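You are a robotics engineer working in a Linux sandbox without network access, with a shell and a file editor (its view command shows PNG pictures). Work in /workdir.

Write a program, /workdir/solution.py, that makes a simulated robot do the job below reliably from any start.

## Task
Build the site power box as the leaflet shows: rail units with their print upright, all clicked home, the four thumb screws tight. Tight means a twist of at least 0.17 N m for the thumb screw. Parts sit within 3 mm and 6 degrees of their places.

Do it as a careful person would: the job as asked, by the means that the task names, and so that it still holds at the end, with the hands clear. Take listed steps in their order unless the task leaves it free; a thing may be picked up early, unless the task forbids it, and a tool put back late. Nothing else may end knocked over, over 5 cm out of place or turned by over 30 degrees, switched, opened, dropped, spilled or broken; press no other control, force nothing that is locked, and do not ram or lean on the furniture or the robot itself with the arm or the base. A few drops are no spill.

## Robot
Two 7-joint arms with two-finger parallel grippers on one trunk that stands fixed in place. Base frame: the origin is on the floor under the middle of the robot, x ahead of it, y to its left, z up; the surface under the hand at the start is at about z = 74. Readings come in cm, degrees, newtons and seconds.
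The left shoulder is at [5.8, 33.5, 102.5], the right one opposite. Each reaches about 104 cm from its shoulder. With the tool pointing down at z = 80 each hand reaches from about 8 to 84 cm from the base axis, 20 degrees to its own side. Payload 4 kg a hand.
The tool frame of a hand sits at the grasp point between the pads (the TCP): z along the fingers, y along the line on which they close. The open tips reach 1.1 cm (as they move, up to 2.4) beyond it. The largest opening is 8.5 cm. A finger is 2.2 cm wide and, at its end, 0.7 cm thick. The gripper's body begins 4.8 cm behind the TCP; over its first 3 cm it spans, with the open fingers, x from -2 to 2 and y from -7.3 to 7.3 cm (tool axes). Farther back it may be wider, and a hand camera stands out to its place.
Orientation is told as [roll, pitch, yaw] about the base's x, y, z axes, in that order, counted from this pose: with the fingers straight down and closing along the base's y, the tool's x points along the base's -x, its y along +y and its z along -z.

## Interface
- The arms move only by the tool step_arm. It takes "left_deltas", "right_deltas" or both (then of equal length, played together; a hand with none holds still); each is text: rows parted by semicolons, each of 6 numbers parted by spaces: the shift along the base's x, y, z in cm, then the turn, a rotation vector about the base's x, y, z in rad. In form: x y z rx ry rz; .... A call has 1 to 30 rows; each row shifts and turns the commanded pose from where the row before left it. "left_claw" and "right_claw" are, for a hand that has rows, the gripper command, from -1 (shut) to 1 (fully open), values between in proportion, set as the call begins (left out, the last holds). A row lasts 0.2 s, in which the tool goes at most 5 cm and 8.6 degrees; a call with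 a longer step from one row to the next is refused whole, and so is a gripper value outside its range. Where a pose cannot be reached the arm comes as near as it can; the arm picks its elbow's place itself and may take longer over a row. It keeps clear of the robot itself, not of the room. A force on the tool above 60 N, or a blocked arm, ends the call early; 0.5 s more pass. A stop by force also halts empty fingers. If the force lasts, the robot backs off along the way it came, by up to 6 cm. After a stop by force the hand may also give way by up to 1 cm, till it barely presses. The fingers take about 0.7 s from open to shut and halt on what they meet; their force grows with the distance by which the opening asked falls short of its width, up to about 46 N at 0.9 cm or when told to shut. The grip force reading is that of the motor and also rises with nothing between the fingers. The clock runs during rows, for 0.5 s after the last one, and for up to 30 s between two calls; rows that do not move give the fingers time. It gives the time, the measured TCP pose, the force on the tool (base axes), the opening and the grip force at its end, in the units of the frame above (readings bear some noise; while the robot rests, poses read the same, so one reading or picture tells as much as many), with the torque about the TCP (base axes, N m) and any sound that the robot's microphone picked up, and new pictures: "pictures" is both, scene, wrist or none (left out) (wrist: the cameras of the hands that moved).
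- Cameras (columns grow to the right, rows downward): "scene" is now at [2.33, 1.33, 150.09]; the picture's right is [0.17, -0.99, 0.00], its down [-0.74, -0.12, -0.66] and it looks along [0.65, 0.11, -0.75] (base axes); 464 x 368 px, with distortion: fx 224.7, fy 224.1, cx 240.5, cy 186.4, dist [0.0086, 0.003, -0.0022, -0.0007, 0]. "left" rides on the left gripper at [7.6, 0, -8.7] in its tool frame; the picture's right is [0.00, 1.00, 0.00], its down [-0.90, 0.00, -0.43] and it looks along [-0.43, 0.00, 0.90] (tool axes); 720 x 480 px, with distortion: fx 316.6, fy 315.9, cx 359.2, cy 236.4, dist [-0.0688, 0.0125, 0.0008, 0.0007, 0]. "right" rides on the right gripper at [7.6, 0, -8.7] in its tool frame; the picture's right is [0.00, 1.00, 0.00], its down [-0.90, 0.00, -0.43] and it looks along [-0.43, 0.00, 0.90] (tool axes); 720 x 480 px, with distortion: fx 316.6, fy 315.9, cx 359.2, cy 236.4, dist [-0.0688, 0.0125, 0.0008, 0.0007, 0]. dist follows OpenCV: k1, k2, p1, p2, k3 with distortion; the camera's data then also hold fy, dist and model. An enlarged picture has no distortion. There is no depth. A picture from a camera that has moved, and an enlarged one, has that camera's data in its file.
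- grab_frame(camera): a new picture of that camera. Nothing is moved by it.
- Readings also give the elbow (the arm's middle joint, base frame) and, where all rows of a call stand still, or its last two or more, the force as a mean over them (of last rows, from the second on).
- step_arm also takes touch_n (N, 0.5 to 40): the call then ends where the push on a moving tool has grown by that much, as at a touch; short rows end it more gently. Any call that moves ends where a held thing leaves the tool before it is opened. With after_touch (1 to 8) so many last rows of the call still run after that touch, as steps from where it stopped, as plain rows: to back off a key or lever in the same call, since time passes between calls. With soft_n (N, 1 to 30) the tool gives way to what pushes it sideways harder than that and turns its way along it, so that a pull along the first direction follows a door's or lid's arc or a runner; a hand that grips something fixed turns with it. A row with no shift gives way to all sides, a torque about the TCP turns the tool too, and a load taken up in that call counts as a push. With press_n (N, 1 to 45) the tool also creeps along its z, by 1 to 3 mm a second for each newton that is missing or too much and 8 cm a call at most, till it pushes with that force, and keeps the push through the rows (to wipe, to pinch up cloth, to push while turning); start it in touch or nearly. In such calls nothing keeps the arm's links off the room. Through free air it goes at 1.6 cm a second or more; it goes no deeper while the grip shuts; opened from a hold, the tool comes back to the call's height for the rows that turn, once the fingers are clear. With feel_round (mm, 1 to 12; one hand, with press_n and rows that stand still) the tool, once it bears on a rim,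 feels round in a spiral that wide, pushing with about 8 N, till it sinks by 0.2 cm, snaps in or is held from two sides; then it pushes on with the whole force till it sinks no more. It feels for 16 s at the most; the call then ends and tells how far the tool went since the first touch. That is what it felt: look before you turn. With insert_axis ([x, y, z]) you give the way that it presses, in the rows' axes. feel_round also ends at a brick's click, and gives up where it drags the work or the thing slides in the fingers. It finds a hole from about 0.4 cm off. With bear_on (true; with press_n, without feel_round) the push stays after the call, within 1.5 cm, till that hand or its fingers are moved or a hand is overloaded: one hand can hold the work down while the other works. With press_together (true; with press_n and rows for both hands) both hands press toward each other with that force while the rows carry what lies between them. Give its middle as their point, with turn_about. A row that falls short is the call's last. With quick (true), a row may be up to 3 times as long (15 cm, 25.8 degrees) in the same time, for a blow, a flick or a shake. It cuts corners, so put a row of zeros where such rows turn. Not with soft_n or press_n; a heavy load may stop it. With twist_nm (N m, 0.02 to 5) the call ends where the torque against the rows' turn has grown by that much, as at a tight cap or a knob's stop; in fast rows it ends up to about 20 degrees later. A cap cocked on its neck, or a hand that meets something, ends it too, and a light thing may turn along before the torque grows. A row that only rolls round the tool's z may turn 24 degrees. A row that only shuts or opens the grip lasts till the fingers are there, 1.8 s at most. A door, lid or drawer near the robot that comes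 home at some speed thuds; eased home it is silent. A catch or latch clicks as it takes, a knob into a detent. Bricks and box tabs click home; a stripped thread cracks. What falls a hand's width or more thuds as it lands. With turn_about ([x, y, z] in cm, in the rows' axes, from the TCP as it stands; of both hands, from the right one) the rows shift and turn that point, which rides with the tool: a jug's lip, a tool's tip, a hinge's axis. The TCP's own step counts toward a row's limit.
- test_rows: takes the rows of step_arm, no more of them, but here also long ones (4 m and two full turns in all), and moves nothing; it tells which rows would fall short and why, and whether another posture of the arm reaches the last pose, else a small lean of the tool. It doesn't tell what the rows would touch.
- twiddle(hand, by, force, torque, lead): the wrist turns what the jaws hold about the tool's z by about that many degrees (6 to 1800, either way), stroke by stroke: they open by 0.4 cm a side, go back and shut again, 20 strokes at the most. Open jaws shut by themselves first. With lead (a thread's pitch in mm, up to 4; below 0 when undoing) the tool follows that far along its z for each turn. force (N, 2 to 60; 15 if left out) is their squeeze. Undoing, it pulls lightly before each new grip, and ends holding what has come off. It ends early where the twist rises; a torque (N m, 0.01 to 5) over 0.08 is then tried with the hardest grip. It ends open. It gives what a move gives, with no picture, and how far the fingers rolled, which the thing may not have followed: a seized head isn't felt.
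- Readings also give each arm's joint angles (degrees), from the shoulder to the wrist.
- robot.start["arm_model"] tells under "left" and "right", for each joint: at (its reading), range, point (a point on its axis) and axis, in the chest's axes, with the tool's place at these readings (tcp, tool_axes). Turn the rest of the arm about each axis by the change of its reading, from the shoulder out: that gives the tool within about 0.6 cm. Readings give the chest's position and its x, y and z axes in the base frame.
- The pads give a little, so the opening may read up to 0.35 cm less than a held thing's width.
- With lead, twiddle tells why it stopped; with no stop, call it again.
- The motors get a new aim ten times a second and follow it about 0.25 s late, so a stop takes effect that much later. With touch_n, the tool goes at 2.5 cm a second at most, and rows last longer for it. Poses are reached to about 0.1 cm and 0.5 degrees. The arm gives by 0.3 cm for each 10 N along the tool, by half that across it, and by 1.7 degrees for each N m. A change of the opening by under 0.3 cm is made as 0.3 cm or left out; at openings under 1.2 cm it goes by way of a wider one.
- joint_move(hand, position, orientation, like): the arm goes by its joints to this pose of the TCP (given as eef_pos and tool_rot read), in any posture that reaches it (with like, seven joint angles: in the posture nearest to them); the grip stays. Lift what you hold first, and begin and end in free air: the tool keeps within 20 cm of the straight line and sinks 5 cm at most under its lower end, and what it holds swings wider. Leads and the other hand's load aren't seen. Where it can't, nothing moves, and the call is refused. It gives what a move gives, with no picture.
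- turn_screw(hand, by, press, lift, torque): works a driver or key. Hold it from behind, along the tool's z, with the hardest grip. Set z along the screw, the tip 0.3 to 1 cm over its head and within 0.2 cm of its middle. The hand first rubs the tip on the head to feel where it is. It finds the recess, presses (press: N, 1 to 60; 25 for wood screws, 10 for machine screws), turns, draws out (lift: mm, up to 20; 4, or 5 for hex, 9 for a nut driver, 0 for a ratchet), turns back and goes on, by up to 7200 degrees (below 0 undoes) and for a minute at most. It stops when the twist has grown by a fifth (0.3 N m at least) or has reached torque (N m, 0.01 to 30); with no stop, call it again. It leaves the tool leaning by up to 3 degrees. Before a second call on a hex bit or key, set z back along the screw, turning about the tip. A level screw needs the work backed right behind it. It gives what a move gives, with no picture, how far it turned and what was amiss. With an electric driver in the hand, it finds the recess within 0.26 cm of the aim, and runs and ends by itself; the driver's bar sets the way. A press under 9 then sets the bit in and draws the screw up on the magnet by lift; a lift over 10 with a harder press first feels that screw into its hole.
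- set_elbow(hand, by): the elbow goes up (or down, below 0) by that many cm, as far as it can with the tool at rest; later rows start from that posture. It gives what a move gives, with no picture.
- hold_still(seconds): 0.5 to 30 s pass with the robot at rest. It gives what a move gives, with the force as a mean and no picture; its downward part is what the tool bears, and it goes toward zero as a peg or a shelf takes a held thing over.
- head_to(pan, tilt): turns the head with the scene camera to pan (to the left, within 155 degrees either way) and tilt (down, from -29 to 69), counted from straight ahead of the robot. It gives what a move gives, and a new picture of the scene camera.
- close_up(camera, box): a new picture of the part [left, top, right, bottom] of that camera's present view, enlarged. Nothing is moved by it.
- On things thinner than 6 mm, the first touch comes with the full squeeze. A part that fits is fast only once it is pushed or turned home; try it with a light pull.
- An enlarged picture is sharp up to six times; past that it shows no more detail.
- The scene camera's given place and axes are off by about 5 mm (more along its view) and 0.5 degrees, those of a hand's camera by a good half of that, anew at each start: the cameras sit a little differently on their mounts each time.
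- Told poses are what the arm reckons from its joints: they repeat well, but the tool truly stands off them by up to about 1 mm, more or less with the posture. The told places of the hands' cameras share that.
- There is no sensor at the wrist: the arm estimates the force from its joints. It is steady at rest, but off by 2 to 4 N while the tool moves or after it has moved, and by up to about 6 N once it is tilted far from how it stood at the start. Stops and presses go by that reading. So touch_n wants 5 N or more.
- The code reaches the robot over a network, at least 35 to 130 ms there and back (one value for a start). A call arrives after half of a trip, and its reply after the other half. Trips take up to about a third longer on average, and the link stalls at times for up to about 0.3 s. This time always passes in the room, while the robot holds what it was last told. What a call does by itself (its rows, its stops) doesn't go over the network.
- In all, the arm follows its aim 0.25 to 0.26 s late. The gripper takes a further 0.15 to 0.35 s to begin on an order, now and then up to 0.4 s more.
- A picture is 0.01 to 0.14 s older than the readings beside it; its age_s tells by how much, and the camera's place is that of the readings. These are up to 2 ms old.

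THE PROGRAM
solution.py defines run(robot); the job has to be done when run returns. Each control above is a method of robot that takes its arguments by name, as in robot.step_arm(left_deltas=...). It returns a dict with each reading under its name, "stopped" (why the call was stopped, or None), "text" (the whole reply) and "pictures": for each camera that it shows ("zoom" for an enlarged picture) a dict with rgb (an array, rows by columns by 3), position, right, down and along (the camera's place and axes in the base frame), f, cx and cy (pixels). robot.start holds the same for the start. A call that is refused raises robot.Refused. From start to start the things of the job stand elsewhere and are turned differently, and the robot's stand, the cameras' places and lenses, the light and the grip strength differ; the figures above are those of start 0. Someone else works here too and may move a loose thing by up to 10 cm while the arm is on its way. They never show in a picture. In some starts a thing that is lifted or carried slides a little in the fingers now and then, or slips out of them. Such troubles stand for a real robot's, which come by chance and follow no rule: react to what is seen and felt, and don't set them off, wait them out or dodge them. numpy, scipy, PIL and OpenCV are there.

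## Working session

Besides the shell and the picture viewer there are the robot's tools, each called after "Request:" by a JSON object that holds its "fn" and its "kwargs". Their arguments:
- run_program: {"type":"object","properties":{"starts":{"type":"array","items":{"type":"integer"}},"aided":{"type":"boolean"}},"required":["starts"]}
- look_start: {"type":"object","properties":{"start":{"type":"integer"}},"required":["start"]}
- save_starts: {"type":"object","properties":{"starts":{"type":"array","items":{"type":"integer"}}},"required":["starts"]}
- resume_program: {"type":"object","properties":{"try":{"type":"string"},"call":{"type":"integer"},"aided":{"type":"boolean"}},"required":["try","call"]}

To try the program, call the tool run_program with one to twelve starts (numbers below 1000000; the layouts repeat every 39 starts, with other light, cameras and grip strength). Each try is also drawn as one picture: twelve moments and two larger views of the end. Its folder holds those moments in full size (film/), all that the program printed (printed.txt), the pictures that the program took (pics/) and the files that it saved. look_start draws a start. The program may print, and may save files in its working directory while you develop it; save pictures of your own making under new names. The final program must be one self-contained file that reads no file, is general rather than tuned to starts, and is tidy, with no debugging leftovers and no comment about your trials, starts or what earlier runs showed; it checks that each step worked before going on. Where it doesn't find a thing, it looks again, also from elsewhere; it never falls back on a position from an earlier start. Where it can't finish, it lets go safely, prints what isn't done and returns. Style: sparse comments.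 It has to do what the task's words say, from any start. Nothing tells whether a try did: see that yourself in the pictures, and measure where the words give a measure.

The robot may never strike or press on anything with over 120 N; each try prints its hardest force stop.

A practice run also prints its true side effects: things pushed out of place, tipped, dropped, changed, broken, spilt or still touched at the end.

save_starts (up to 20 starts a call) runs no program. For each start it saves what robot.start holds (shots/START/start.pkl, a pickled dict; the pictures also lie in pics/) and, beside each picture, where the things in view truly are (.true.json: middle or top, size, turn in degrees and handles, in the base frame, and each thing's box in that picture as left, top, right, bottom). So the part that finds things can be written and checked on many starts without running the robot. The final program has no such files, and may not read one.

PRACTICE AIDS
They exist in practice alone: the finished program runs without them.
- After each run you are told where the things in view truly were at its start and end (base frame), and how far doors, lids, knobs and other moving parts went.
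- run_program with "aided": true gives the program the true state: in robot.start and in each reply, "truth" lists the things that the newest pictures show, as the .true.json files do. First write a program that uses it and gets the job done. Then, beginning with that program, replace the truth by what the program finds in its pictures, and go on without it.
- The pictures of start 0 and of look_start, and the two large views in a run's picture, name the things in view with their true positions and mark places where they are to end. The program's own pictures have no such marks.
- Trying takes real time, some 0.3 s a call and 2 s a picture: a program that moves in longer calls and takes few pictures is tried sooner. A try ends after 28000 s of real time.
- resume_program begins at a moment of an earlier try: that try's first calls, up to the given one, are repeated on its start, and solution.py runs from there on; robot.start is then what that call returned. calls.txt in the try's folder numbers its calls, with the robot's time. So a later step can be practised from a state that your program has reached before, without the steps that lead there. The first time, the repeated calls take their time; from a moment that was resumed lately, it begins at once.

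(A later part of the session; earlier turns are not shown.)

```bash
cd /workdir && wc -l src/*.py && sed -n 1,420p solution.py
```

```text
   112 src/00_head.py
    61 src/05_col.py
   121 src/10_shape.py
   266 src/15_parts.py
   442 src/20_sight.py
   224 src/30_scene.py
   114 src/35_room.py
   269 src/40_arm.py
   291 src/50_plan.py
   450 src/60_job.py
  2350 total
"""Builds the site power box. Lengths are in cm, angles in degrees, poses are 4x4 matrices."""
import copy
import itertools
from collections import Counter
from contextlib import contextmanager, suppress
from functools import cached_property, lru_cache
from typing import NamedTuple

import cv2
import numpy as np
from scipy.ndimage import gaussian_filter1d
from scipy.spatial import ConvexHull
from scipy.spatial.transform import Rotation

X, Y, Z = np.eye(3)
DOWN = np.diag([-1.0, 1.0, -1.0])
TABLE_Z = 74.0
TABLE_HALF = np.array([35.0, 65.0])
HANDS = ("left", "right")
WIDEST = 8.52


class Failed(Exception):
    """A step did not work; the caller may look again and retry."""


# ---------------------------------------------------------------- poses

def turn(axis, degrees):
    a = np.radians(np.asarray(degrees, float))
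    i, j = {"x": (1, 2), "y": (2, 0), "z": (0, 1)}[axis]
    m = np.zeros(a.shape + (3, 3))
    m[..., 3 - i - j, 3 - i - j] = 1
    m[..., i, i] = m[..., j, j] = np.cos(a)
    m[..., j, i] = np.sin(a)
    m[..., i, j] = -np.sin(a)
    return m


def pose(position=(0, 0, 0), rotation=np.eye(3)):
    position, rotation = np.asarray(position, float), np.asarray(rotation, float)
    m = np.zeros(np.broadcast_shapes(position.shape[:-1], rotation.shape[:-2]) + (4, 4))
    m[..., :3, :3], m[..., :3, 3], m[..., 3, 3] = rotation, position, 1
    return m


def yawed(degrees):
    return pose(rotation=turn("z", degrees))


def inv(m):
    return np.linalg.inv(m)


def apply(m, points):
    offset = m[..., None, :3, 3] if m.ndim > 2 else m[:3, 3]
    return np.asarray(points, float) @ np.swapaxes(m[..., :3, :3], -1, -2) + offset


def raised(m, by):
    return pose(np.multiply.outer(by, Z)) @ m


def backed(m, by):
    return m @ pose(np.multiply.outer(by, -Z))


def unit(v):
    return v / (np.linalg.norm(v, axis=-1, keepdims=True) + 1e-12)


def rotvec(rotation):
    return Rotation.from_matrix(rotation).as_rotvec()


def spin(vector):
    return Rotation.from_rotvec(vector).as_matrix()


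def twist(six):
    return pose(six[:3], spin(six[3:]))


def aligning(a, b):
    """The least turn that takes direction a to direction b."""
    axis = np.cross(a, b)
    if np.linalg.norm(axis) < 1e-6 and a @ b < 0:
        return spin(np.pi * unit(np.cross(a, X if abs(a[0]) < 0.9 else Y)))
    return spin(unit(axis) * np.arctan2(np.linalg.norm(axis), a @ b))


def angle(a, b):
    trace = np.sum(a[..., :3, :3] * b[..., :3, :3], axis=(-1, -2))
    return np.degrees(np.arccos(np.clip((trace - 1) / 2, -1, 1)))


def distance(a, b):
    return np.linalg.norm(a[..., :3, 3] - b[..., :3, 3], axis=-1)


def heading(m):
    return np.degrees(np.arctan2(m[..., 1, 0], m[..., 0, 0]))


def grid(*axes):
    return np.stack(np.meshgrid(*axes, indexing="ij"), -1).reshape(-1, len(axes))


def spaced(low, high, step):
    return np.linspace(low, high, int(np.ceil((high - low) / step - 1e-6)) + 1)


# ---------------------------------------------------------------- colours

# Each material in deep shade, in dim light and in full light, when the table has the colour TABLE_TINT.
TABLE_TINT = np.array([108.0, 140.0, 133.0])
COLOURS = {
    "table": ((34, 48, 46), (67, 88, 83), (134, 173, 164)),
    "glass": ((56, 73, 73), (74, 93, 93), (141, 173, 173)),
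    "white": ((66, 71, 66), (190, 187, 176), (255, 255, 247)),
    "grey": ((47, 51, 50), (122, 124, 122), (190, 190, 187)),
    "slate": ((36, 42, 43), (82, 86, 85), (150, 150, 147)),
    "black": ((8, 8, 8), (15, 15, 15), (90, 86, 81)),
    "floor": ((55, 55, 52), (92, 90, 86), (238, 230, 212)),
    "steel": ((45, 52, 50), (98, 104, 100), (255, 255, 255)),
    "paper": ((78, 73, 63), (180, 168, 152), (260, 246, 224)),
    "wood": ((45, 40, 24), (195, 168, 125), (265, 235, 182)),
    "copper": ((65, 38, 15), (185, 112, 62), (262, 245, 195)),
    "brass": ((60, 50, 20), (120, 100, 40), (230, 195, 90)),
    "red": ((42, 19, 16), (160, 34, 30), (230, 68, 58)),
    "orange": ((100, 42, 12), (215, 97, 27), (265, 132, 48)),
    "yellow": ((55, 48, 6), (168, 137, 22), (255, 210, 65)),
    "green": ((16, 52, 24), (44, 130, 66), (80, 188, 102)),
    "blue": ((18, 37, 72), (38, 75, 142), (78, 132, 222)),
}
MATERIALS = list(COLOURS)
BLACK, GLASS, GREY = map(MATERIALS.index, ("black", "glass", "grey"))
SHINE = np.array([{"copper": 1.8, "brass": 1.5, "steel": 1.4}.get(m, 1) for m in MATERIALS], np.float32)
PALEST = np.array([0.58 if m in ("red", "orange", "yellow", "green", "blue") else 1 for m in MATERIALS], np.float32)


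def opponent(rgb):
    """Brightness, warmth and greenness."""
    return rgb @ np.array([[1 / 3, 1, -0.5], [1 / 3, 0, 1], [1 / 3, -1, -0.5]], np.float32)


SHADES = opponent(np.array(list(COLOURS.values()), np.float32))
HUES = np.array([[np.interp(np.arange(256), np.r_[0, s[:, 0]], np.r_[0, s[:, k]]) for k in (1, 2)] for s in SHADES], np.float32)


def likeness(colour, material, lit=True, strengths=None):
    """How well opponent colours suit a material, from 0 to 1; lit surfaces face upward, and a sheen makes them paler."""
    light = colour[..., 0]
    level = np.clip(light, 0, 255).astype(int)
    warm, green = HUES[material, 0, level], HUES[material, 1, level]
    strength = (colour[..., 1] * warm + 4 * colour[..., 2] * green) / (warm ** 2 + 4 * green ** 2 + 1)
    strength = np.clip(strength, *(strengths or (PALEST[material], 1)))
    warm, green = warm * strength, green * strength
    vivid, very_green = np.abs(warm), np.maximum(np.abs(green) - 14, 0)
    low = np.where(lit, SHADES[material, 1, 0], SHADES[material, 0, 0])
    mirroring = np.where(np.equal(material, BLACK) & np.logical_not(lit), np.clip((60 - light) / 15, 0, 1), 0)
    errors = [(light - np.clip(light, low, SHADES[material, 2, 0] / np.sqrt(strength))) / (5 + 0.1 * light + 0.12 * vivid + 0.2 * very_green),
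              (colour[..., 1] - warm) / (7 + 0.04 * light + 0.14 * vivid + 10 * mirroring),
              (colour[..., 2] - green) / (2.6 + 0.012 * light + 0.035 * vivid + 0.17 * very_green + 3 * mirroring)]
    return np.exp(-sum(e ** 2 for e in errors) / 2 / SHINE[material] ** 2)


def veiled(colour):
    """How well colours suit the parts as they look through the window."""
    paled = [likeness(colour, MATERIALS.index(m), False, (0.22, 0.5)) for m in ("yellow", "orange", "red", "blue")]
    return np.max(paled + [0.5 * likeness(colour, GREY, False)], 0) * np.clip((colour[..., 0] - 55) / 20, 0, 1)


# ---------------------------------------------------------------- shapes

def span(v):
    return (-v, v) if np.isscalar(v) else sorted(v)


def block(material, x, y, z, top=0.0, bottom=0.0):
    """A box with bevelled top or bottom edges; a single number means minus to plus."""
    (x0, x1), (y0, y1) = span(x), span(y)
    levels = [(z[0], bottom), (z[0] + bottom, 0), (z[1] - top, 0), (z[1], top)]
    return material, np.array([(a, b, h) for h, k in levels for a in (x0 + k, x1 - k) for b in (y0 + k, y1 - k)])


def drum(material, profile, x=0.0, y=0.0, sides=24):
    """A turned solid from (height, radius) pairs."""
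    a = np.arange(sides) * 2 * np.pi / sides
    return material, np.array([(x + r * c, y + r * s, h) for h, r in profile for c, s in zip(np.cos(a), np.sin(a))])


def disc(material, radius, height, x=0.0, y=0.0):
    return drum(material, [(height - 0.05, radius), (height + 0.01, radius)], x, y, sides=12)


def slab(material, x, y, profile):
    """A plate with rounded corners of the given (height, radius) profile."""
    radius = max(r for _, r in profile)
    return material, np.vstack([drum(material, profile, a, b, 12)[1] for a in span(x - radius) for b in span(y - radius)])


def moved(solid, by):
    return solid[0], apply(by, solid[1])


class Shape:
    """A union of convex solids; those without a material are holes."""

    def __init__(self, solids):
        self.solids, planes, owners, edges, faces = [], [], [], [], []
        for index, (material, points) in enumerate(solids):
            hull = ConvexHull(points)
            own, face = np.unique(hull.equations.round(5) + 0.0, axis=0, return_inverse=True)
            face = face.ravel()
            for i, k in zip(*np.nonzero(face[:, None] < face[hull.neighbors])):
                edges.append(points[np.delete(hull.simplices[i], k)])
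                faces.append((len(planes) + face[i], len(planes) + face[hull.neighbors[i, k]]))
            planes += list(own)
            owners += [index] * len(own)
            self.solids.append(points[hull.vertices])
        self.planes, self.owner = np.array(planes, np.float32), np.array(owners)
        self.edges, self.faces = np.array(edges), np.array(faces)
        self.first = np.searchsorted(self.owner, np.arange(len(solids)))
        self.material = np.array([MATERIALS.index(m) if m else -1 for m, _ in solids])
        self.hollow = self.material < 0
        self.sharp = np.sum(self.planes[self.faces[:, 0], :3] * self.planes[self.faces[:, 1], :3], 1) < 0.8
        points = np.vstack([p for m, p in solids if m])
        self.corners = points[ConvexHull(points).vertices]
        self.centre = (points.min(0) + points.max(0)) / 2
        self.radius = np.linalg.norm(points - self.centre, axis=1).max()

    def clearance(self, points):
        """Roughly how far points lie outside the shape."""
        heights = (self.planes[:, :3] @ np.float32(part).T + self.planes[:, 3:] for part in np.array_split(points, len(points) // 4000 + 1))
        return np.concatenate([np.maximum.reduceat(part, self.first)[~self.hollow].min(0) for part in heights])

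    def cast(self, eye, targets):
        """Along rays from the eye: depth (1 at the target), material and surface normal."""
        height = -(self.planes[:, :3] @ eye.astype(np.float32) + self.planes[:, 3])
        slope = self.planes[:, :3] @ (targets - eye).T.astype(np.float32)
        slope[np.abs(slope) < 1e-9] = 1e-9
        t = height[:, None] / slope
        enter = np.maximum.reduceat(np.where(slope < 0, t, -1e9), self.first)
        leave = np.minimum.reduceat(np.where(slope > 0, t, 1e9), self.first)
        for h in np.flatnonzero(self.hollow):
            inside = (enter >= enter[h]) & (enter < leave[h]) & ~self.hollow[:, None]
            enter = np.where(inside, leave[h], enter)
        enter = np.where((enter < leave) & (enter > 0) & ~self.hollow[:, None], enter, np.inf)
        solid, depth = enter.argmin(0), enter.min(0)
        sign = np.where(self.hollow[self.owner], -1, 1)[:, None]
        plane = ((t == depth) & (slope * sign < 0)).argmax(0)
        return depth, self.material[solid], (self.planes[:, :3] * sign)[plane]

    @lru_cache(64)
    def surface(self, count):
        """About count points spread over the outside, with their materials and normals."""
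        random, found = np.random.default_rng(0), []
        for direction in Rotation.create_group("I").apply(unit(np.array([0.3, 0.1, 1]))):
            eye, targets = self.centre + 50 * self.radius * direction, self.centre + self.radius * random.uniform(-1, 1, (count, 3))
            depth, material, normal = self.cast(eye, targets)
            hit = np.isfinite(depth)
            found.append((eye + depth[hit, None] * (targets[hit] - eye), material[hit], normal[hit]))
        points, material, normal = map(np.concatenate, zip(*found))
        chosen = random.permutation(len(points))[:count]
        return np.float32(points[chosen]), material[chosen], np.float32(normal[chosen])

    def outline(self, eye, spacing):
        """Points on the edges that may show from the eye, with their directions."""
        facing = (self.planes[:, :3] @ eye + self.planes[:, 3] > 0)[self.faces]
        hollow = self.hollow[self.owner[self.faces[:, 0]]]
        chosen = np.flatnonzero(np.where(hollow, self.sharp, (facing[:, 0] != facing[:, 1]) | (facing[:, 0] & self.sharp)))
        start, along = self.edges[chosen, 0], self.edges[chosen, 1] - self.edges[chosen, 0]
        counts = (np.linalg.norm(along, axis=1) / spacing + chosen * 0.618 % 1).astype(int)
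        edge = np.repeat(np.arange(len(chosen)), counts)
        share = (np.arange(len(edge)) - np.repeat(counts.cumsum() - counts, counts) + 0.5) / counts[edge]
        return start[edge] + share[:, None] * along[edge], unit(along[edge])


def cast(parts, eye, targets):
    """What rays meet first among (shape, pose) pairs and the table: depth, material, normal, part index."""
    rays = targets - eye
    depth = (TABLE_Z - eye[2]) / np.minimum(rays[:, 2], -1e-6)
    material, owner, normal = np.zeros(len(rays), int), np.full(len(rays), -1), np.tile(Z, (len(rays), 1))
    for index, (shape, at) in enumerate(parts):
        near = np.flatnonzero(np.linalg.norm(np.cross(unit(rays), apply(at, shape.centre) - eye), axis=1) < shape.radius)
        if len(near):
            d, m, n = shape.cast(apply(inv(at), eye), apply(inv(at), targets[near]))
            hit = d < depth[near]
            near = near[hit]
            depth[near], material[near], normal[near], owner[near] = d[hit], m[hit], n[hit] @ at[:3, :3].T, index
    return depth, material, normal, owner


# ---------------------------------------------------------------- the parts

BOTH = (-1, 1)
FLOOR, RIM = 0.6, 5.4
RIBS = -11.7 + np.r_[0, 4, 8 + 2.2 * np.arange(8)]
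RAIL_Y, POCKET_Y, BUSBAR_Y = 4.2, -5.4, -0.7
POCKETS = (-7.6, 0, 7.6)
SCREW_HEAD, SCREW_SINK, SCREW_TRAVEL, SCREW_TURN = 2.2, 0.8, 0.6, 2160
BOSSES = [(13.3 * a, 8.0 * b) for a, b in ((-1, -1), (1, 1), (1, -1), (-1, 1))]


def case_solids():
    wall = (FLOOR, RIM)
    solids = [block("black", 14.5, (8.83 * k, 9.2 * k), wall) for k in BOTH]
    solids += [block("black", (-14.5, -14.13), (1.4 * k, 9.2 * k), wall) for k in BOTH]
    solids += [block("black", (14.13, 14.5), 9.2, wall), block("black", (-14.5, -14.13), 1.4, (FLOOR, 2.0))]
    solids += [block("floor", 14.5, 9.2, (0, FLOOR)), block("steel", 11.7, (RAIL_Y - 1.72, RAIL_Y + 1.72), (FLOOR, 1.1))]
    solids += [drum("black", [(FLOOR, 0.8), (RIM, 0.8)], x, y, 16) for x, y in BOSSES]
    solids += [block("black", (x - 0.15, x + 0.15), (RAIL_Y - 2.4, RAIL_Y + 2.4), (FLOOR, 1.65), top=0.08) for x in RIBS]
    for x, k in itertools.product(POCKETS, BOTH):
        solids += [block("black", (x + 2.05 * k, x + 2.35 * k), (POCKET_Y - 2.05, POCKET_Y + 2.05), (FLOOR, 1.58), top=0.08),
                   block("black", (x - 2.35, x + 2.35), (POCKET_Y + 1.75 * k, POCKET_Y + 2.05 * k), (FLOOR, 1.58), top=0.08)]
    for k in BOTH:
        solids.append(block("black", (7.62 * k, 7.88 * k), (BUSBAR_Y - 0.8, BUSBAR_Y + 0.8), (FLOOR, 1.97)))
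        solids += [block("black", (6.4 * k, 7.7 * k), (BUSBAR_Y + 0.55 * j, BUSBAR_Y + 0.8 * j), (FLOOR, 1.97)) for j in BOTH]
    return solids


def cover_solids():
    through = (0.49, 0.91)
    solids = [slab("yellow", 14.5, 9.2, [(0.5, 0.7), (0.9, 0.7)]), block(None, 11.65, (RAIL_Y - 2.37, RAIL_Y + 2.37), through)]
    solids += [drum(None, [(z, 2.31) for z in through], x, POCKET_Y) for x in POCKETS]
    solids += [disc("black", 0.37, 0.9, x, y) for x, y in BOSSES]
    solids.append(block("black", 4.9, (-1.77, -0.43), (3.1, 4.3), top=0.12, bottom=0.12))
    for k in BOTH:
        solids += [block("black", (4.0 * k, 4.9 * k), (-1.7, -0.5), (0.9, 3.3)), block("black", 10, (8.5 * k, 8.78 * k), (0, 0.5)),
                   block("yellow", (12.26 * k, 12.56 * k), (RAIL_Y - 1.5, RAIL_Y + 1.5), (0.9, 1.4))]
        solids += [block("yellow", (7.5 * k, 10 * k), (RAIL_Y + 2.77 * j, RAIL_Y + 3.07 * j), (0.9, 1.4)) for j in BOTH]
    return solids


def unit_solids(colour, half, lever=None, dot=None):
    solids = [block(colour, half, 4, (0.55, 4.4)), block(colour, half, 2.25, (4.4, 6), top=0.15)]
    solids += [block(colour, half, (1.8 * k, 4 * k), (0, 0.55), bottom=0.17) for k in BOTH]
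    if lever:
        return solids + [block(lever, half - 0.3, (-1.17, -0.32), (6, 6.8), top=0.1)]
    return solids + [drum(dot, [(6, 0.38), (6.08, 0.33)], y=-0.8, sides=12)]


def outlet_solids(colour):
    return [drum(colour, [(4.6, 2.18), (7.55, 2.18), (7.8, 1.98)], sides=32),
            slab(colour, 2.7, 2.7, [(4.05, 0.17), (4.13, 0.25), (4.52, 0.25), (4.6, 0.17)]),
            block("slate", 2, 1.7, (0, 4.05), bottom=0.2), disc("black", 0.36, 7.8, y=-0.86),
            *[disc("black", 0.26, 7.8, 0.77 * k, 0.47) for k in BOTH]]


def gland_solids():
    solids = [block("white", 0.25, 1.34, (0, 3.4))]
    for k in BOTH:
        outward = pose((0, 0, 1.7), turn("y", 90 * k))
        solids += [block("white", (0.25 * k, 0.6 * k), 1.9, (0, 3.4)), moved(disc("black", 0.6, 1.7), outward),
                   moved(drum("white", [(0.6, 1.3), (1.4, 1.3), (1.7, 1.0)], sides=6), outward)]
    return solids


def busbar_solids():
    return [block("copper", 7.2, 0.4, (1.8, 2.7)), block("black", 7.5, 0.5, (0, 1.8))]


def screw_solids():
    return [drum("steel", [(2.4, 0.95), (2.55, 1.1), (3.65, 1.1), (3.8, 0.95)]),
            drum("steel", [(1.4, 0.66), (2.4, 0.66)], sides=16), drum("steel", [(0, 0.25), (1.4, 0.25)], sides=12)]


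def leaflet_solids():
    sheet = np.array([(x, y, z) for x in span(21) for y, z in ((0, 0), (14, 26.6), (14.3, 26.6), (0.3, 0))])
    return [("paper", sheet), block("floor", 21, (0.3, 19), (0, 0.2))]


def strip_solids():
    return [block("wood", 8.45, 1.4, (0, 1.6))]


class Hold(NamedTuple):
    """Two opposite faces, across the y axis of a frame in the part, and the leans about y from which to take them."""
    width: float
    x: float
    z: tuple
    frame: np.ndarray = np.eye(4)
    leans: tuple = (0, 45)
    cost: float = 0.0


class Kind:
    """A sort of thing: its shape, how it may lie, the turns that leave its outline alike or all of it the same, and its holds."""

    def __init__(self, name, solids, lying=(), alike=(0,), same=(0,), holds=(), spare=(), colour=None, plainness=1.0):
        self.name, self.solids, self.lying, self.holds, self.spare, self.plainness = name, solids, lying, holds, spare, plainness
        self.alike, self.same, self.unmarked = yawed(alike), yawed(same), len(alike) <= len(same)
        self.colour = MATERIALS.index(colour or solids[0][0])
        self.marks = [MATERIALS.index(solids[-1][0])]

    @cached_property
    def shape(self):
        return Shape(self.solids)

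    @cached_property
    def rests(self):
        """Poses on the table, upright first, with the middle over the origin."""
        return np.array([self.lowered(pose(rotation=turn(*way))) for way in [("x", 0), *self.lying]])

    @property
    def usual_rests(self):
        """A screw does not stand on its tip, and seldom lies tipped down onto it."""
        return self.rests[1:3] if self is SCREW else self.rests

    @property
    def all_rests(self):
        return (self.usual_rests[:, None] @ self.alike).reshape(-1, 4, 4)

    @cached_property
    def stances(self):
        """Every pose in which it can stand on the table without toppling."""
        found = []
        for normal in np.unique(ConvexHull(self.shape.corners).equations[:, :3].round(4), axis=0):
            at = self.lowered(pose(rotation=aligning(unit(normal), -Z)))
```

```bash
cd /workdir && sed -n 420,800p solution.py
```

```text
            at = self.lowered(pose(rotation=aligning(unit(normal), -Z)))
            corners = np.float32(apply(at, self.shape.corners))
            if cv2.pointPolygonTest(cv2.convexHull(corners[corners[:, 2] < TABLE_Z + 0.01, :2]), (0, 0), True) > 0.45:
                found.append(at)
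        return found

    def lowered(self, at):
        """A pose turned alike, with the middle over the origin and the lowest corner on the table."""
        x, y, _ = at[:3, :3] @ self.shape.centre
        return pose((-x, -y, TABLE_Z - (self.shape.corners @ at[2, :3]).min()), at[:3, :3])

    def at_rest(self, at):
        return angle(self.settled(at), at) < 7 and abs(apply(self.settled(at), self.shape.centre) - apply(at, self.shape.centre))[2] < 0.45

    def settled(self, at):
        """The nearest pose in which it rests on the table."""
        rests = (self.rests[:, None] @ self.alike[:2]).reshape(-1, 4, 4)
        rest = rests[np.argmax(rests[:, 2, :3] @ at[2, :3])]
        relative = at[:3, :3] @ rest[:3, :3].T
        degrees = np.degrees(np.arctan2(relative[1, 0] - relative[0, 1], relative[0, 0] + relative[1, 1]))
        return pose(apply(at, self.shape.centre) * (1, 1, 0), turn("z", degrees)) @ rest


def rail_unit(name, colour, half, **mark):
    ends = [pose((0, 0, 2.2), turn("x", 90 * k)) for k in BOTH]
    holds = [Hold(4.5, half, (4.4, 5.85), leans=(0, 90)), Hold(8.0, half, (1.5, 4.4), leans=(30, 135), cost=3.5),
             *[Hold(4.4, half, (2.35, 3.85), end, (45, 135), 1.0) for end in ends]]
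    spare = [*[Hold(4.4, half, (2.35, 3.85), end, (0, 30), 1.0) for end in ends], *[Hold(2 * half, 2, (1.5, 4), end @ yawed(90)) for end in ends],
             Hold(2 * half, 2.25, (3.5, 6), yawed(90), cost=1.0), Hold(2 * half, 4, (-3, -0.55), pose(rotation=DOWN) @ yawed(90))]
    return Kind(name, unit_solids(colour, half, **mark), [("y", 90)], (0, 180), holds=holds, spare=spare)


def outlet(name, colour):
    holds, spare = [Hold(4.36, 0.4, (4.6, 7.55), yawed(d), (0, 30 if d % 90 else 90)) for d in range(0, 180, 30)], []
    for width, half, frame in ((3.4, 2, yawed(0)), (4, 1.7, yawed(90))):
        holds.append(Hold(width, half, (1.2, 4.0), frame, (75, 135), 0.5))
        spare += [Hold(width, half, (-2.5, 0), frame @ pose(rotation=DOWN), (0, 30)), Hold(5.4, 2.4, (4.05, 4.6), frame, (45, 135), 2.0)]
    return Kind(name, outlet_solids(colour), [("y", 80), ("x", 76)], (0, 180, 90, 270), holds=holds, spare=spare)


def lengthwise(askew):
    """A hold on the two ends of a screw that lies too near a wall for the fingers to pass beside it."""
    frame = pose((0, 0, 1.9), turn("y", -90)) @ yawed(90 + askew) @ pose((askew / 60, -0.13 * bool(askew), 0))
    return Hold(4.0 if askew else 3.8, 0.3, (-0.5, -0.25), frame, cost=abs(askew) / 10)


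CASE = Kind("case", case_solids(), colour="floor")
LEAFLET = Kind("leaflet", leaflet_solids(), plainness=0.6)
STRIP = Kind("screw holder", strip_solids(), alike=(0, 180), same=(0, 180))
GLAND = Kind("cable gland", gland_solids(), alike=(0, 180), same=(0, 180),
             holds=[Hold(3.4, 0.8, (0.9, 2.5), yawed(90))],
             spare=[Hold(3.4, 0.8, (0.9, 2.5), yawed(90), (60, 135)), Hold(3.8, 0.6, (0.2, 3.2), leans=(0, 135), cost=1.0),
                    *[Hold(2.25, 0.6, (0.7, 1.5), pose((0, 0, 1.7), turn("y", 90 * k)) @ yawed(d), (0, 30), 2.0) for k in BOTH for d in (0, 60, 120)]])
BUSBAR = Kind("busbar", busbar_solids(), [("x", 90)], (0, 180), (0, 180),
              [Hold(1.0, 7, (0.2, 1.8)), Hold(0.8, 7, (1.8, 2.7), cost=1.0)],
              [Hold(2.75, 7, (-0.4, 0.4), pose((0, 0, 1.35), turn("x", 90 * k)), (0, 0), 2.0) for k in BOTH], plainness=0.75)
MAIN = rail_unit("main switch", "red", 1.8, lever="black")
TRIP = rail_unit("earth leakage trip", "grey", 1.8, lever="blue")
SURGE = rail_unit("surge arrester", "orange", 0.9, dot="green")
LAMP = rail_unit("supply lamp", "black", 0.9, dot="red")
BREAKER = rail_unit("circuit breaker", "white", 0.9, lever="black")
NEUTRAL = rail_unit("neutral block", "blue", 0.9, dot="brass")
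EARTH = rail_unit("earth block", "green", 0.9, dot="brass")
RAIL_UNITS = [MAIN, TRIP, SURGE, LAMP, BREAKER, BREAKER, BREAKER, NEUTRAL, EARTH]
YELLOW_OUTLET, BLUE_OUTLET = outlet("yellow outlet", "yellow"), outlet("blue outlet", "blue")
OUTLETS = [YELLOW_OUTLET, BLUE_OUTLET, BLUE_OUTLET]
COVER = Kind("cover", cover_solids(), holds=[Hold(1.34, 3.5, (3.2, 4.2), pose((0, -1.1, 0)))])
SCREW = Kind("thumb screw", screw_solids(), [("y", 90), ("y", 180), ("y", 72)], same=range(0, 360, 30), plainness=0.8,
             holds=[Hold(SCREW_HEAD, 0.35, (2.5, 3.7), yawed(d), (0, 30 if d else 135)) for d in range(0, 180, 30)],
             spare=[lengthwise(d) for d in (0, 8, -8, 16, -16, 28, -28)])
WINDOW = Kind("window", [block("glass", 12.2, 2.7, (0, 2.4))], alike=(0, 180), same=(0, 180), holds=[Hold(5.4, 11, (0.2, 2.4))],
              plainness=0.8)

# The leaflet's order, with each part's place in the case.
STEPS = [(GLAND, (-14.315, 0, 2.0)), (BUSBAR, (0, BUSBAR_Y, FLOOR)),
         *[(kind, (x, RAIL_Y, FLOOR)) for kind, x in zip(RAIL_UNITS, (RIBS[1:] + RIBS[:-1]) / 2)],
         *[(kind, (x, POCKET_Y, FLOOR)) for kind, x in zip(OUTLETS, POCKETS)],
         (COVER, (0, 0, RIM - 0.5)), *[(SCREW, (x, y, RIM - 1.0)) for x, y in BOSSES], (WINDOW, (0, RAIL_Y, RIM + 0.4))]


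class Thing:
    """One thing. It is astray when it does not simply rest on the table, and lost when it has no pose."""

    def __init__(self, kind, at=None):
        self.kind, self.pose, self.seated, self.oriented = kind, at, [], kind.unmarked
        self.former = self.last = None
        self.astray, self.trust, self.handled, self.shunned = False, 1, 0, []

    def put(self, at):
        self.pose = min(at @ self.kind.same, key=lambda twin: twin[2, 0]) if self.astray else self.kind.settled(at)

    def copy(self, at):
        twin = copy.copy(self)
        twin.pose = at
        return twin

    @property
    def parts(self):
        return [(self.kind.shape, self.pose)] + [(kind.shape, self.pose @ seat) for kind, seat in self.seated]

    @property
    def centre(self):
        return apply(self.pose, self.kind.shape.centre)

    def overlaps(self, other):
        """Whether a good part of the smaller thing lies over or under the larger one."""
        small, large = sorted((self, other), key=lambda thing: thing.kind.shape.radius)
        outline = cv2.convexHull(np.float32(apply(large.pose, large.kind.shape.corners)[:, :2]))
        points = apply(small.pose, small.kind.shape.surface(250)[0][:80])[:, :2]
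        return np.mean([cv2.pointPolygonTest(outline, point.tolist(), True) > 0.1 for point in points]) > 0.22


def fingertip(gap):
    """How far the tips reach beyond the tool's origin."""
    return np.sqrt(5.75 ** 2 - (gap / 2 - 0.57) ** 2) - 3.3


def hand_boxes(shut, opening):
    """The room that the gripper takes between two gaps, in its tool frame: fingertips, links and body."""
    tip, root, inner, outer = fingertip(shut), fingertip(opening), shut / 2, opening / 2
    tips = [box for k in BOTH for box in ((1.1, (k * inner, k * (outer + 0.7)), (root - 3.75, tip)),
                                          (0.75, (k * outer, k * (outer + 1.3)), (root - 3.9, tip - 0.65)))]
    links = [(1.6, (k * (inner + 0.2), k * (outer + 3.3)), (root - 6, tip - 3.8)) for k in BOTH] + [(2, 6.1 + 0.16 * opening, (-9.5, -4.8))]
    body = [(3.8, 3.8, (-20, -10)), ((-5.4, -3), 1.6, (-12, -8.2)), ((3.5, 9.8), 1.6, (-12, -8.2)),
            ((3.5, 8), 4.7, (-17, -14)), (4.8, 4.8, (-36, -20))]
    return tips, links, body


def box_points(boxes, step):
    """Points over the faces of boxes."""
    found = []
    for box in boxes:
        points = grid(*[spaced(*span(side), step) for side in box])
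        found.append(points[((points == points.min(0)) | (points == points.max(0))).any(1)])
    return np.vstack(found)


@lru_cache(64)
def finger_shape(gap):
    tips, links, _ = hand_boxes(gap, gap)
    return Shape([block("black", *[np.add(span(side), (-0.1, 0.1)) for side in box]) for box in tips + links])
# ---------------------------------------------------------------- seeing

def camera_pose(shot):
    u, _, v = np.linalg.svd(np.c_[shot["right"], shot["down"], shot["along"]])
    return pose(shot["position"], u @ v)


class Camera:
    """What has been learned about a hand's camera: its error on the mount and its colour balance."""

    def __init__(self):
        self.correction, self.gain = np.eye(4), np.ones(3, np.float32)

    def balance(self, pictures):
        pixels = np.vstack([p.rgb[::4, ::4].reshape(-1, 3) for p in pictures]) + 1.0
        hue = np.log(pixels[:, 1:] / pixels[:, :1])
        chosen = (hue[:, 0] > 0.12) & (hue[:, 0] < 0.7) & (np.abs(hue[:, 0] - hue[:, 1] - 0.08) < 0.25) & (pixels[:, 1] > 60)
        for _ in range(3):
            chosen = (np.linalg.norm(hue - np.median(hue[chosen], 0), axis=1) < 0.12) & (pixels[:, 1] > 60)
        self.gain = (TABLE_TINT / np.median(pixels[chosen], 0)).astype(np.float32)


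class Picture:
    def __init__(self, shot, camera, tool, gap, shadow=0.25):
        self.rgb, self.camera, self.told, self.shadow = np.asarray(shot["rgb"]), camera, camera_pose(shot), shadow
        self.focal, self.middle = shot["f"], np.array([shot["cx"], shot["cy"]])
        self.size = np.array(self.rgb.shape[1::-1])
        self.fingers = (finger_shape(round(gap, 1)), tool)

    @cached_property
    def colours(self):
        """Balanced opponent colours; a channel that is overexposed is at least as bright as the others."""
        balanced, clipped = self.rgb * self.camera.gain, np.clip((np.float32(self.rgb) - 232) / 16, 0, 1)
        balanced += clipped * (balanced.max(-1, keepdims=True) - balanced)
        return opponent(np.where(self.rgb.min(-1, keepdims=True) > 245, np.float32(255), balanced))

    @property
    def pose(self):
        return self.told @ self.camera.correction

    @property
    def eye(self):
        return self.pose[:3, 3]

    def project(self, points):
        local = (points - self.eye) @ self.pose[:3, :3]
        return local[..., :2] / np.maximum(local[..., 2:], 1.0) * self.focal + self.middle

    def shows(self, points, margin=6):
        pixels = self.project(points)
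        return np.all((pixels > margin) & (pixels < self.size - margin), -1) & ((points - self.eye) @ self.pose[:3, 2] > 4)

    def rays(self, pixels):
        return np.c_[(pixels - self.middle) / self.focal, np.ones(len(pixels))] @ self.pose[:3, :3].T

    def on_level(self, pixels, z):
        rays = self.rays(pixels)
        return self.eye + rays * ((z - self.eye[2]) / np.minimum(rays[:, 2:], -0.05))

    def sample(self, pixels):
        pixels = np.float32(pixels)
        return cv2.remap(self.colours, pixels[..., 0], pixels[..., 1], cv2.INTER_LINEAR, borderMode=cv2.BORDER_REPLICATE)

    def suits(self, colour, material, normal, ray):
        """How well colours suit surfaces, allowing for the hand's shadow; glancing or downward faces may mirror anything."""
        mirroring = np.clip(np.maximum(0.45 - np.abs(np.sum(normal * unit(ray), -1)), -0.2 - normal[..., 2]) / 0.2, 0, 1) * (material > 0)
        plain = np.maximum(likeness(colour, material, normal[..., 2] > 0.75), self.shadow * likeness(colour, material, False))
        if np.any(material == GLASS):
            plain = np.maximum(plain, veiled(colour) * (material == GLASS))
        return np.maximum(plain, 0.3 * mirroring)

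    def paint(self, image, shape, at, scale, offset=0.0, values=None):
        """Draws a shape into a scaled image, low solids first."""
        solids = [apply(at, points) for points in shape.solids]
        for k in np.argsort([points[:, 2].max() for points in solids]):
            corners = cv2.convexHull(np.int32((((self.project(solids[k]) + 0.5) * scale - 0.5) - offset) * 8))
            cv2.fillConvexPoly(image, corners, int(shape.material[k] + 1 if values is None else values[k]), shift=3)


class Edges:
    """Points on the edges of a thing as a picture should show them, each with the nearby edges that it does show."""

    def __init__(self, thing, others, picture, reach):
        self.picture, eye, own = picture, picture.eye, thing.parts
        spacing = max(4 * np.linalg.norm(thing.centre - eye) / picture.focal, thing.kind.shape.radius / 45)
        found = [(at, *shape.outline(apply(inv(at), eye), spacing)) for shape, at in own]
        points = np.vstack([apply(at, p) for at, p, _ in found])
        along = np.vstack([d @ at[:3, :3].T for at, _, d in found])
        shown = picture.shows(points)
        points, along = points[shown], along[shown]
        across = unit(np.cross(along, points - eye))
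        far = np.linalg.norm(points - eye, axis=1)
        aside = across * (1.5 * far / picture.focal)[:, None]
        sides = cast(own + others + [picture.fingers], eye, np.vstack([points - aside, points + aside]))
        depth, material, normal, owner = [v.reshape(2, len(points), *v.shape[1:]) for v in sides]
        mine = (owner >= 0) & (owner < len(own))
        crease = mine.all(0) & (material[0] == material[1])
        keep = (mine.any(0) & (depth.max(0) > 1 - 0.15 / far) & (mine | (depth > 1 - 0.15 / far)).all(0)
                & np.where(crease, np.sum(normal[0] * normal[1], 1) < 0.6, material[0] != material[1]))
        keep &= ~(crease & (material[0] == BLACK))
        self.points, self.crease, self.count = points[keep], crease[keep], int(keep.sum())
        self.pixel = np.median(far) / picture.focal if self.count else 1.0
        if self.count:
            self.match(along[keep], across[keep], material[:, keep], normal[:, keep], mine[:, keep], reach)

    def match(self, along, across, material, facing, mine, reach):
        picture, pixels = self.picture, self.picture.project(self.points)
        tangent = unit(picture.project(self.points + 0.01 * along) - pixels)
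        normal = tangent[:, ::-1] * (1, -1)
        normal *= np.sign(np.sum(normal * (picture.project(self.points + 0.01 * across) - pixels), 1))[:, None]
        self.slope = np.stack([np.sum((picture.project(self.points + 0.001 * e) - pixels) * normal, 1) for e in np.eye(3)], 1) * 1000
        half = int(np.clip(reach / self.pixel, 3, 70)) + 5
        steps = np.arange(-half, half + 1)
        line = pixels[:, None] + steps[:, None] * normal[:, None]
        profile = np.mean([picture.sample(line + k * tangent[:, None]) for k in (-2.4, -1.2, 0, 1.2, 2.4)], 0)
        rise = np.linalg.norm(gaussian_filter1d(profile, 1.1, axis=1, order=1) * (1, 0.55, 1.3), axis=-1)
        colours, rays = gaussian_filter1d(profile, 0.8, axis=1), (self.points - picture.eye)[:, None]
        suits = [picture.suits(colours, m[:, None], n[:, None], rays) for m, n in zip(material, facing)]
        sides = []
        for k, shift in ((0, 1), (1, -1)):
            expected, opposite = [np.maximum(np.roll(suits[j], 2 * shift, 1), np.roll(suits[j], 4 * shift, 1)) for j in (k, 1 - k)]
            sides.append(np.where(mine[k][:, None], 0.1 + 0.9 * expected, np.maximum(expected, 0.6 - 0.5 * opposite)))
        weight = np.sqrt(sides[0] * sides[1]) ** 1.5 * np.clip((rise - 0.7) / (rise + 2), 0, 1)
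        weight[(rise <= np.roll(rise, 1, 1)) | (rise < np.roll(rise, -1, 1)) | (np.abs(steps) > half - 4)] = 0
        best = np.argsort(-weight, axis=1)[:, :5]
        before, peak, after = [np.take_along_axis(np.roll(rise, k, 1), best, 1) for k in (1, 0, -1)]
        self.offsets = steps[best] + np.clip(0.5 * (before - after) / np.minimum(before - 2 * peak + after, -1e-6), -0.5, 0.5)
        self.weights = np.take_along_axis(weight, best, 1) * np.where(self.crease, 0.3, 1)[:, None]

    def jacobian(self, frame):
        return np.c_[self.slope @ frame[:3, :3], np.cross(self.points - frame[:3, 3], self.slope) @ frame[:3, :3]]

    def pull(self, shift, blur):
        """For each point: where the picture wants it, and how firmly."""
        blur = max(blur / self.pixel, 0.7)
        shares = self.weights * np.exp(-((self.offsets - shift[:, None]) / blur) ** 2 / 2)
        total = shares.sum(1)
        firmness = total / (total + 0.15) / blur ** 2 / max(2.0, self.count / 60)
        return np.sum(shares * self.offsets, 1) / (total + 1e-9), firmness

    def support(self, slack=0.06):
        """The share of the outline that the picture bears out, and the number of points tried."""
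        if not self.count or self.crease.all():
            return 0.0, 0
        near = self.weights * np.exp(-(self.offsets / max(slack / self.pixel, 1.3)) ** 2 / 2)
        return float(np.mean(np.minimum(near.max(1)[~self.crease] / 0.3, 1))), int(np.sum(~self.crease))


ON_TABLE = np.r_[2, 2, 0.004, np.radians([0.03, 0.03, 15])]
ANYHOW = np.r_[0.8, 0.8, 0.8, np.radians([12, 12, 12])]
NUDGED = ON_TABLE * (0.25, 0.25, 1, 1, 1, 0.4)
IN_HAND = np.r_[0.12, 0.05, 0.1, np.radians([0.4, 0.8, 0.4])]
SLID = IN_HAND * (2, 1, 4, 1, 7, 1)
SLIDES = [pose((0, 0, out), turn("y", degrees)) for out in (0, 0.8) for degrees in (0, -12, 12, -25, 25, -40, 40)]
ROUGH, FINE = (0.6, 0.3, 0.14, 0.06, 0.03), (0.25, 0.1, 0.04, 0.02)


def fit(thing, pictures, others, spread=ON_TABLE, frame=None, blurs=ROUGH):
    """Moves a thing to where the pictures show its edges, as far as the spread about the frame allows."""
    start, state = thing.pose, np.zeros(6)
    frame = pose(thing.centre) if frame is None else frame
    for blur in blurs:
        views = [e for e in (Edges(thing, others, p, 2.5 * blur) for p in pictures) if e.count]
        jacobians, step = [e.jacobian(frame @ pose(state[:3])) for e in views], np.zeros(6)
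        for sharpening in (1, 1, 0.8, 0.8, 0.6, 0.6):
            stiffness, force = np.diag(spread ** -2.0), -state / spread ** 2
            for e, j in zip(views, jacobians):
                wanted, firmness = e.pull(j @ step, blur * sharpening)
                stiffness, force = stiffness + j.T @ (j * firmness[:, None]), force + j.T @ (firmness * wanted)
            step = np.linalg.solve(stiffness, force)
        state += step
        thing.pose = frame @ twist(state) @ inv(frame) @ start


def support(thing, pictures, others, slack=0.06):
    shares, counts = np.array([Edges(thing, others, p, 3 * slack).support(slack) for p in pictures]).T
    return shares @ counts / max(counts.sum(), 1), int(counts.sum())


def covering(thing, picture, count, border=0.0):
    """About count pixels over a thing's box in a picture, and the area that each stands for."""
    corners = picture.project(apply(thing.pose, thing.kind.shape.corners))
    low, high = corners.min(0) - border * np.ptp(corners, axis=0), corners.max(0) + border * np.ptp(corners, axis=0)
    step = np.sqrt(np.prod(high - low) / count)
    return grid(*[np.arange(a, b, step) for a, b in zip(low, high)]), (step * np.linalg.norm(thing.centre - picture.eye) / picture.focal) ** 2


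def compare(thing, others, picture, pixels):
    """At each pixel: the material expected, how well the colour suits it, and whether the thing itself should show."""
    rays = picture.rays(pixels)
    _, material, normal, owner = cast(thing.parts + others + [picture.fingers], picture.eye, picture.eye + 20 * rays)
    inside = np.all((pixels > 3) & (pixels < picture.size - 4), -1)
    suits = picture.suits(picture.sample(pixels[None])[0], material, normal, rays)
    return material, suits * inside, inside & (owner >= 0) & (owner < len(thing.parts))


def exposure(thing, picture, others):
    """The share of a thing that a picture should show."""
    if not picture.shows(apply(thing.pose, thing.kind.shape.corners), -100).any():
        return 0.0
    pixels, _ = covering(thing, picture, 300)
    whole = cast(thing.parts, picture.eye, picture.eye + 20 * picture.rays(pixels))[3] >= 0
    return compare(thing, others, picture, pixels)[2].sum() / max(whole.sum(), 1)


def judge(thing, pictures, others, slack=0.1):
    """How well outline and colours in the pictures bear out a thing's pose, from 0 to 1."""
    found = [compare(thing, others, p, covering(thing, p, 400)[0]) for p in pictures]
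    suits = np.concatenate([np.minimum(suits[shown] / 0.4, 1) for _, suits, shown in found])
    return support(thing, pictures, others, slack)[0] * np.sqrt(suits.sum() / max(len(suits), 1))


def refit(thing, pictures, others, near, far, frame=None, changes=(np.eye(4),)):
    """Fits within the near spread; if that is doubtful and a wider fit from a changed pose is clearly better, takes that."""
    def explained(candidate):
        return sum(np.minimum(compare(candidate, others, p, around)[1], 0.4).mean() for p, around in zip(pictures, pixels)) / 0.4

    start, frame = thing.pose, pose(thing.centre) if frame is None else frame
    fit(thing, pictures, others, near, frame, FINE)
    merit = judge(thing, pictures, others)
    if merit < 0.82:
        pixels = [covering(thing, p, 1500, 0.2)[0] for p in pictures]
        best = merit + 3 * explained(thing) + 0.15
        for change in changes:
            trial = thing.copy(frame @ change @ inv(frame) @ start)
            fit(trial, pictures, others, far, frame)
            found = judge(trial, pictures, others)
            if found > max(merit, 0.5) and (score := found + 3 * explained(trial)) > best:
                thing.pose, best, merit = trial.pose, score, found
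    return merit


def orient(thing, pictures, others):
    """Turns a thing to the one of its lookalike poses whose lever, dot or holes show; tells whether one clearly does."""
    if thing.kind.unmarked:
        return True
    twins = [thing.copy(thing.pose @ by) for by in thing.kind.alike]
    scores = np.zeros(len(twins))
    for picture in pictures:
        pixels, area = covering(thing, picture, 6000)
```

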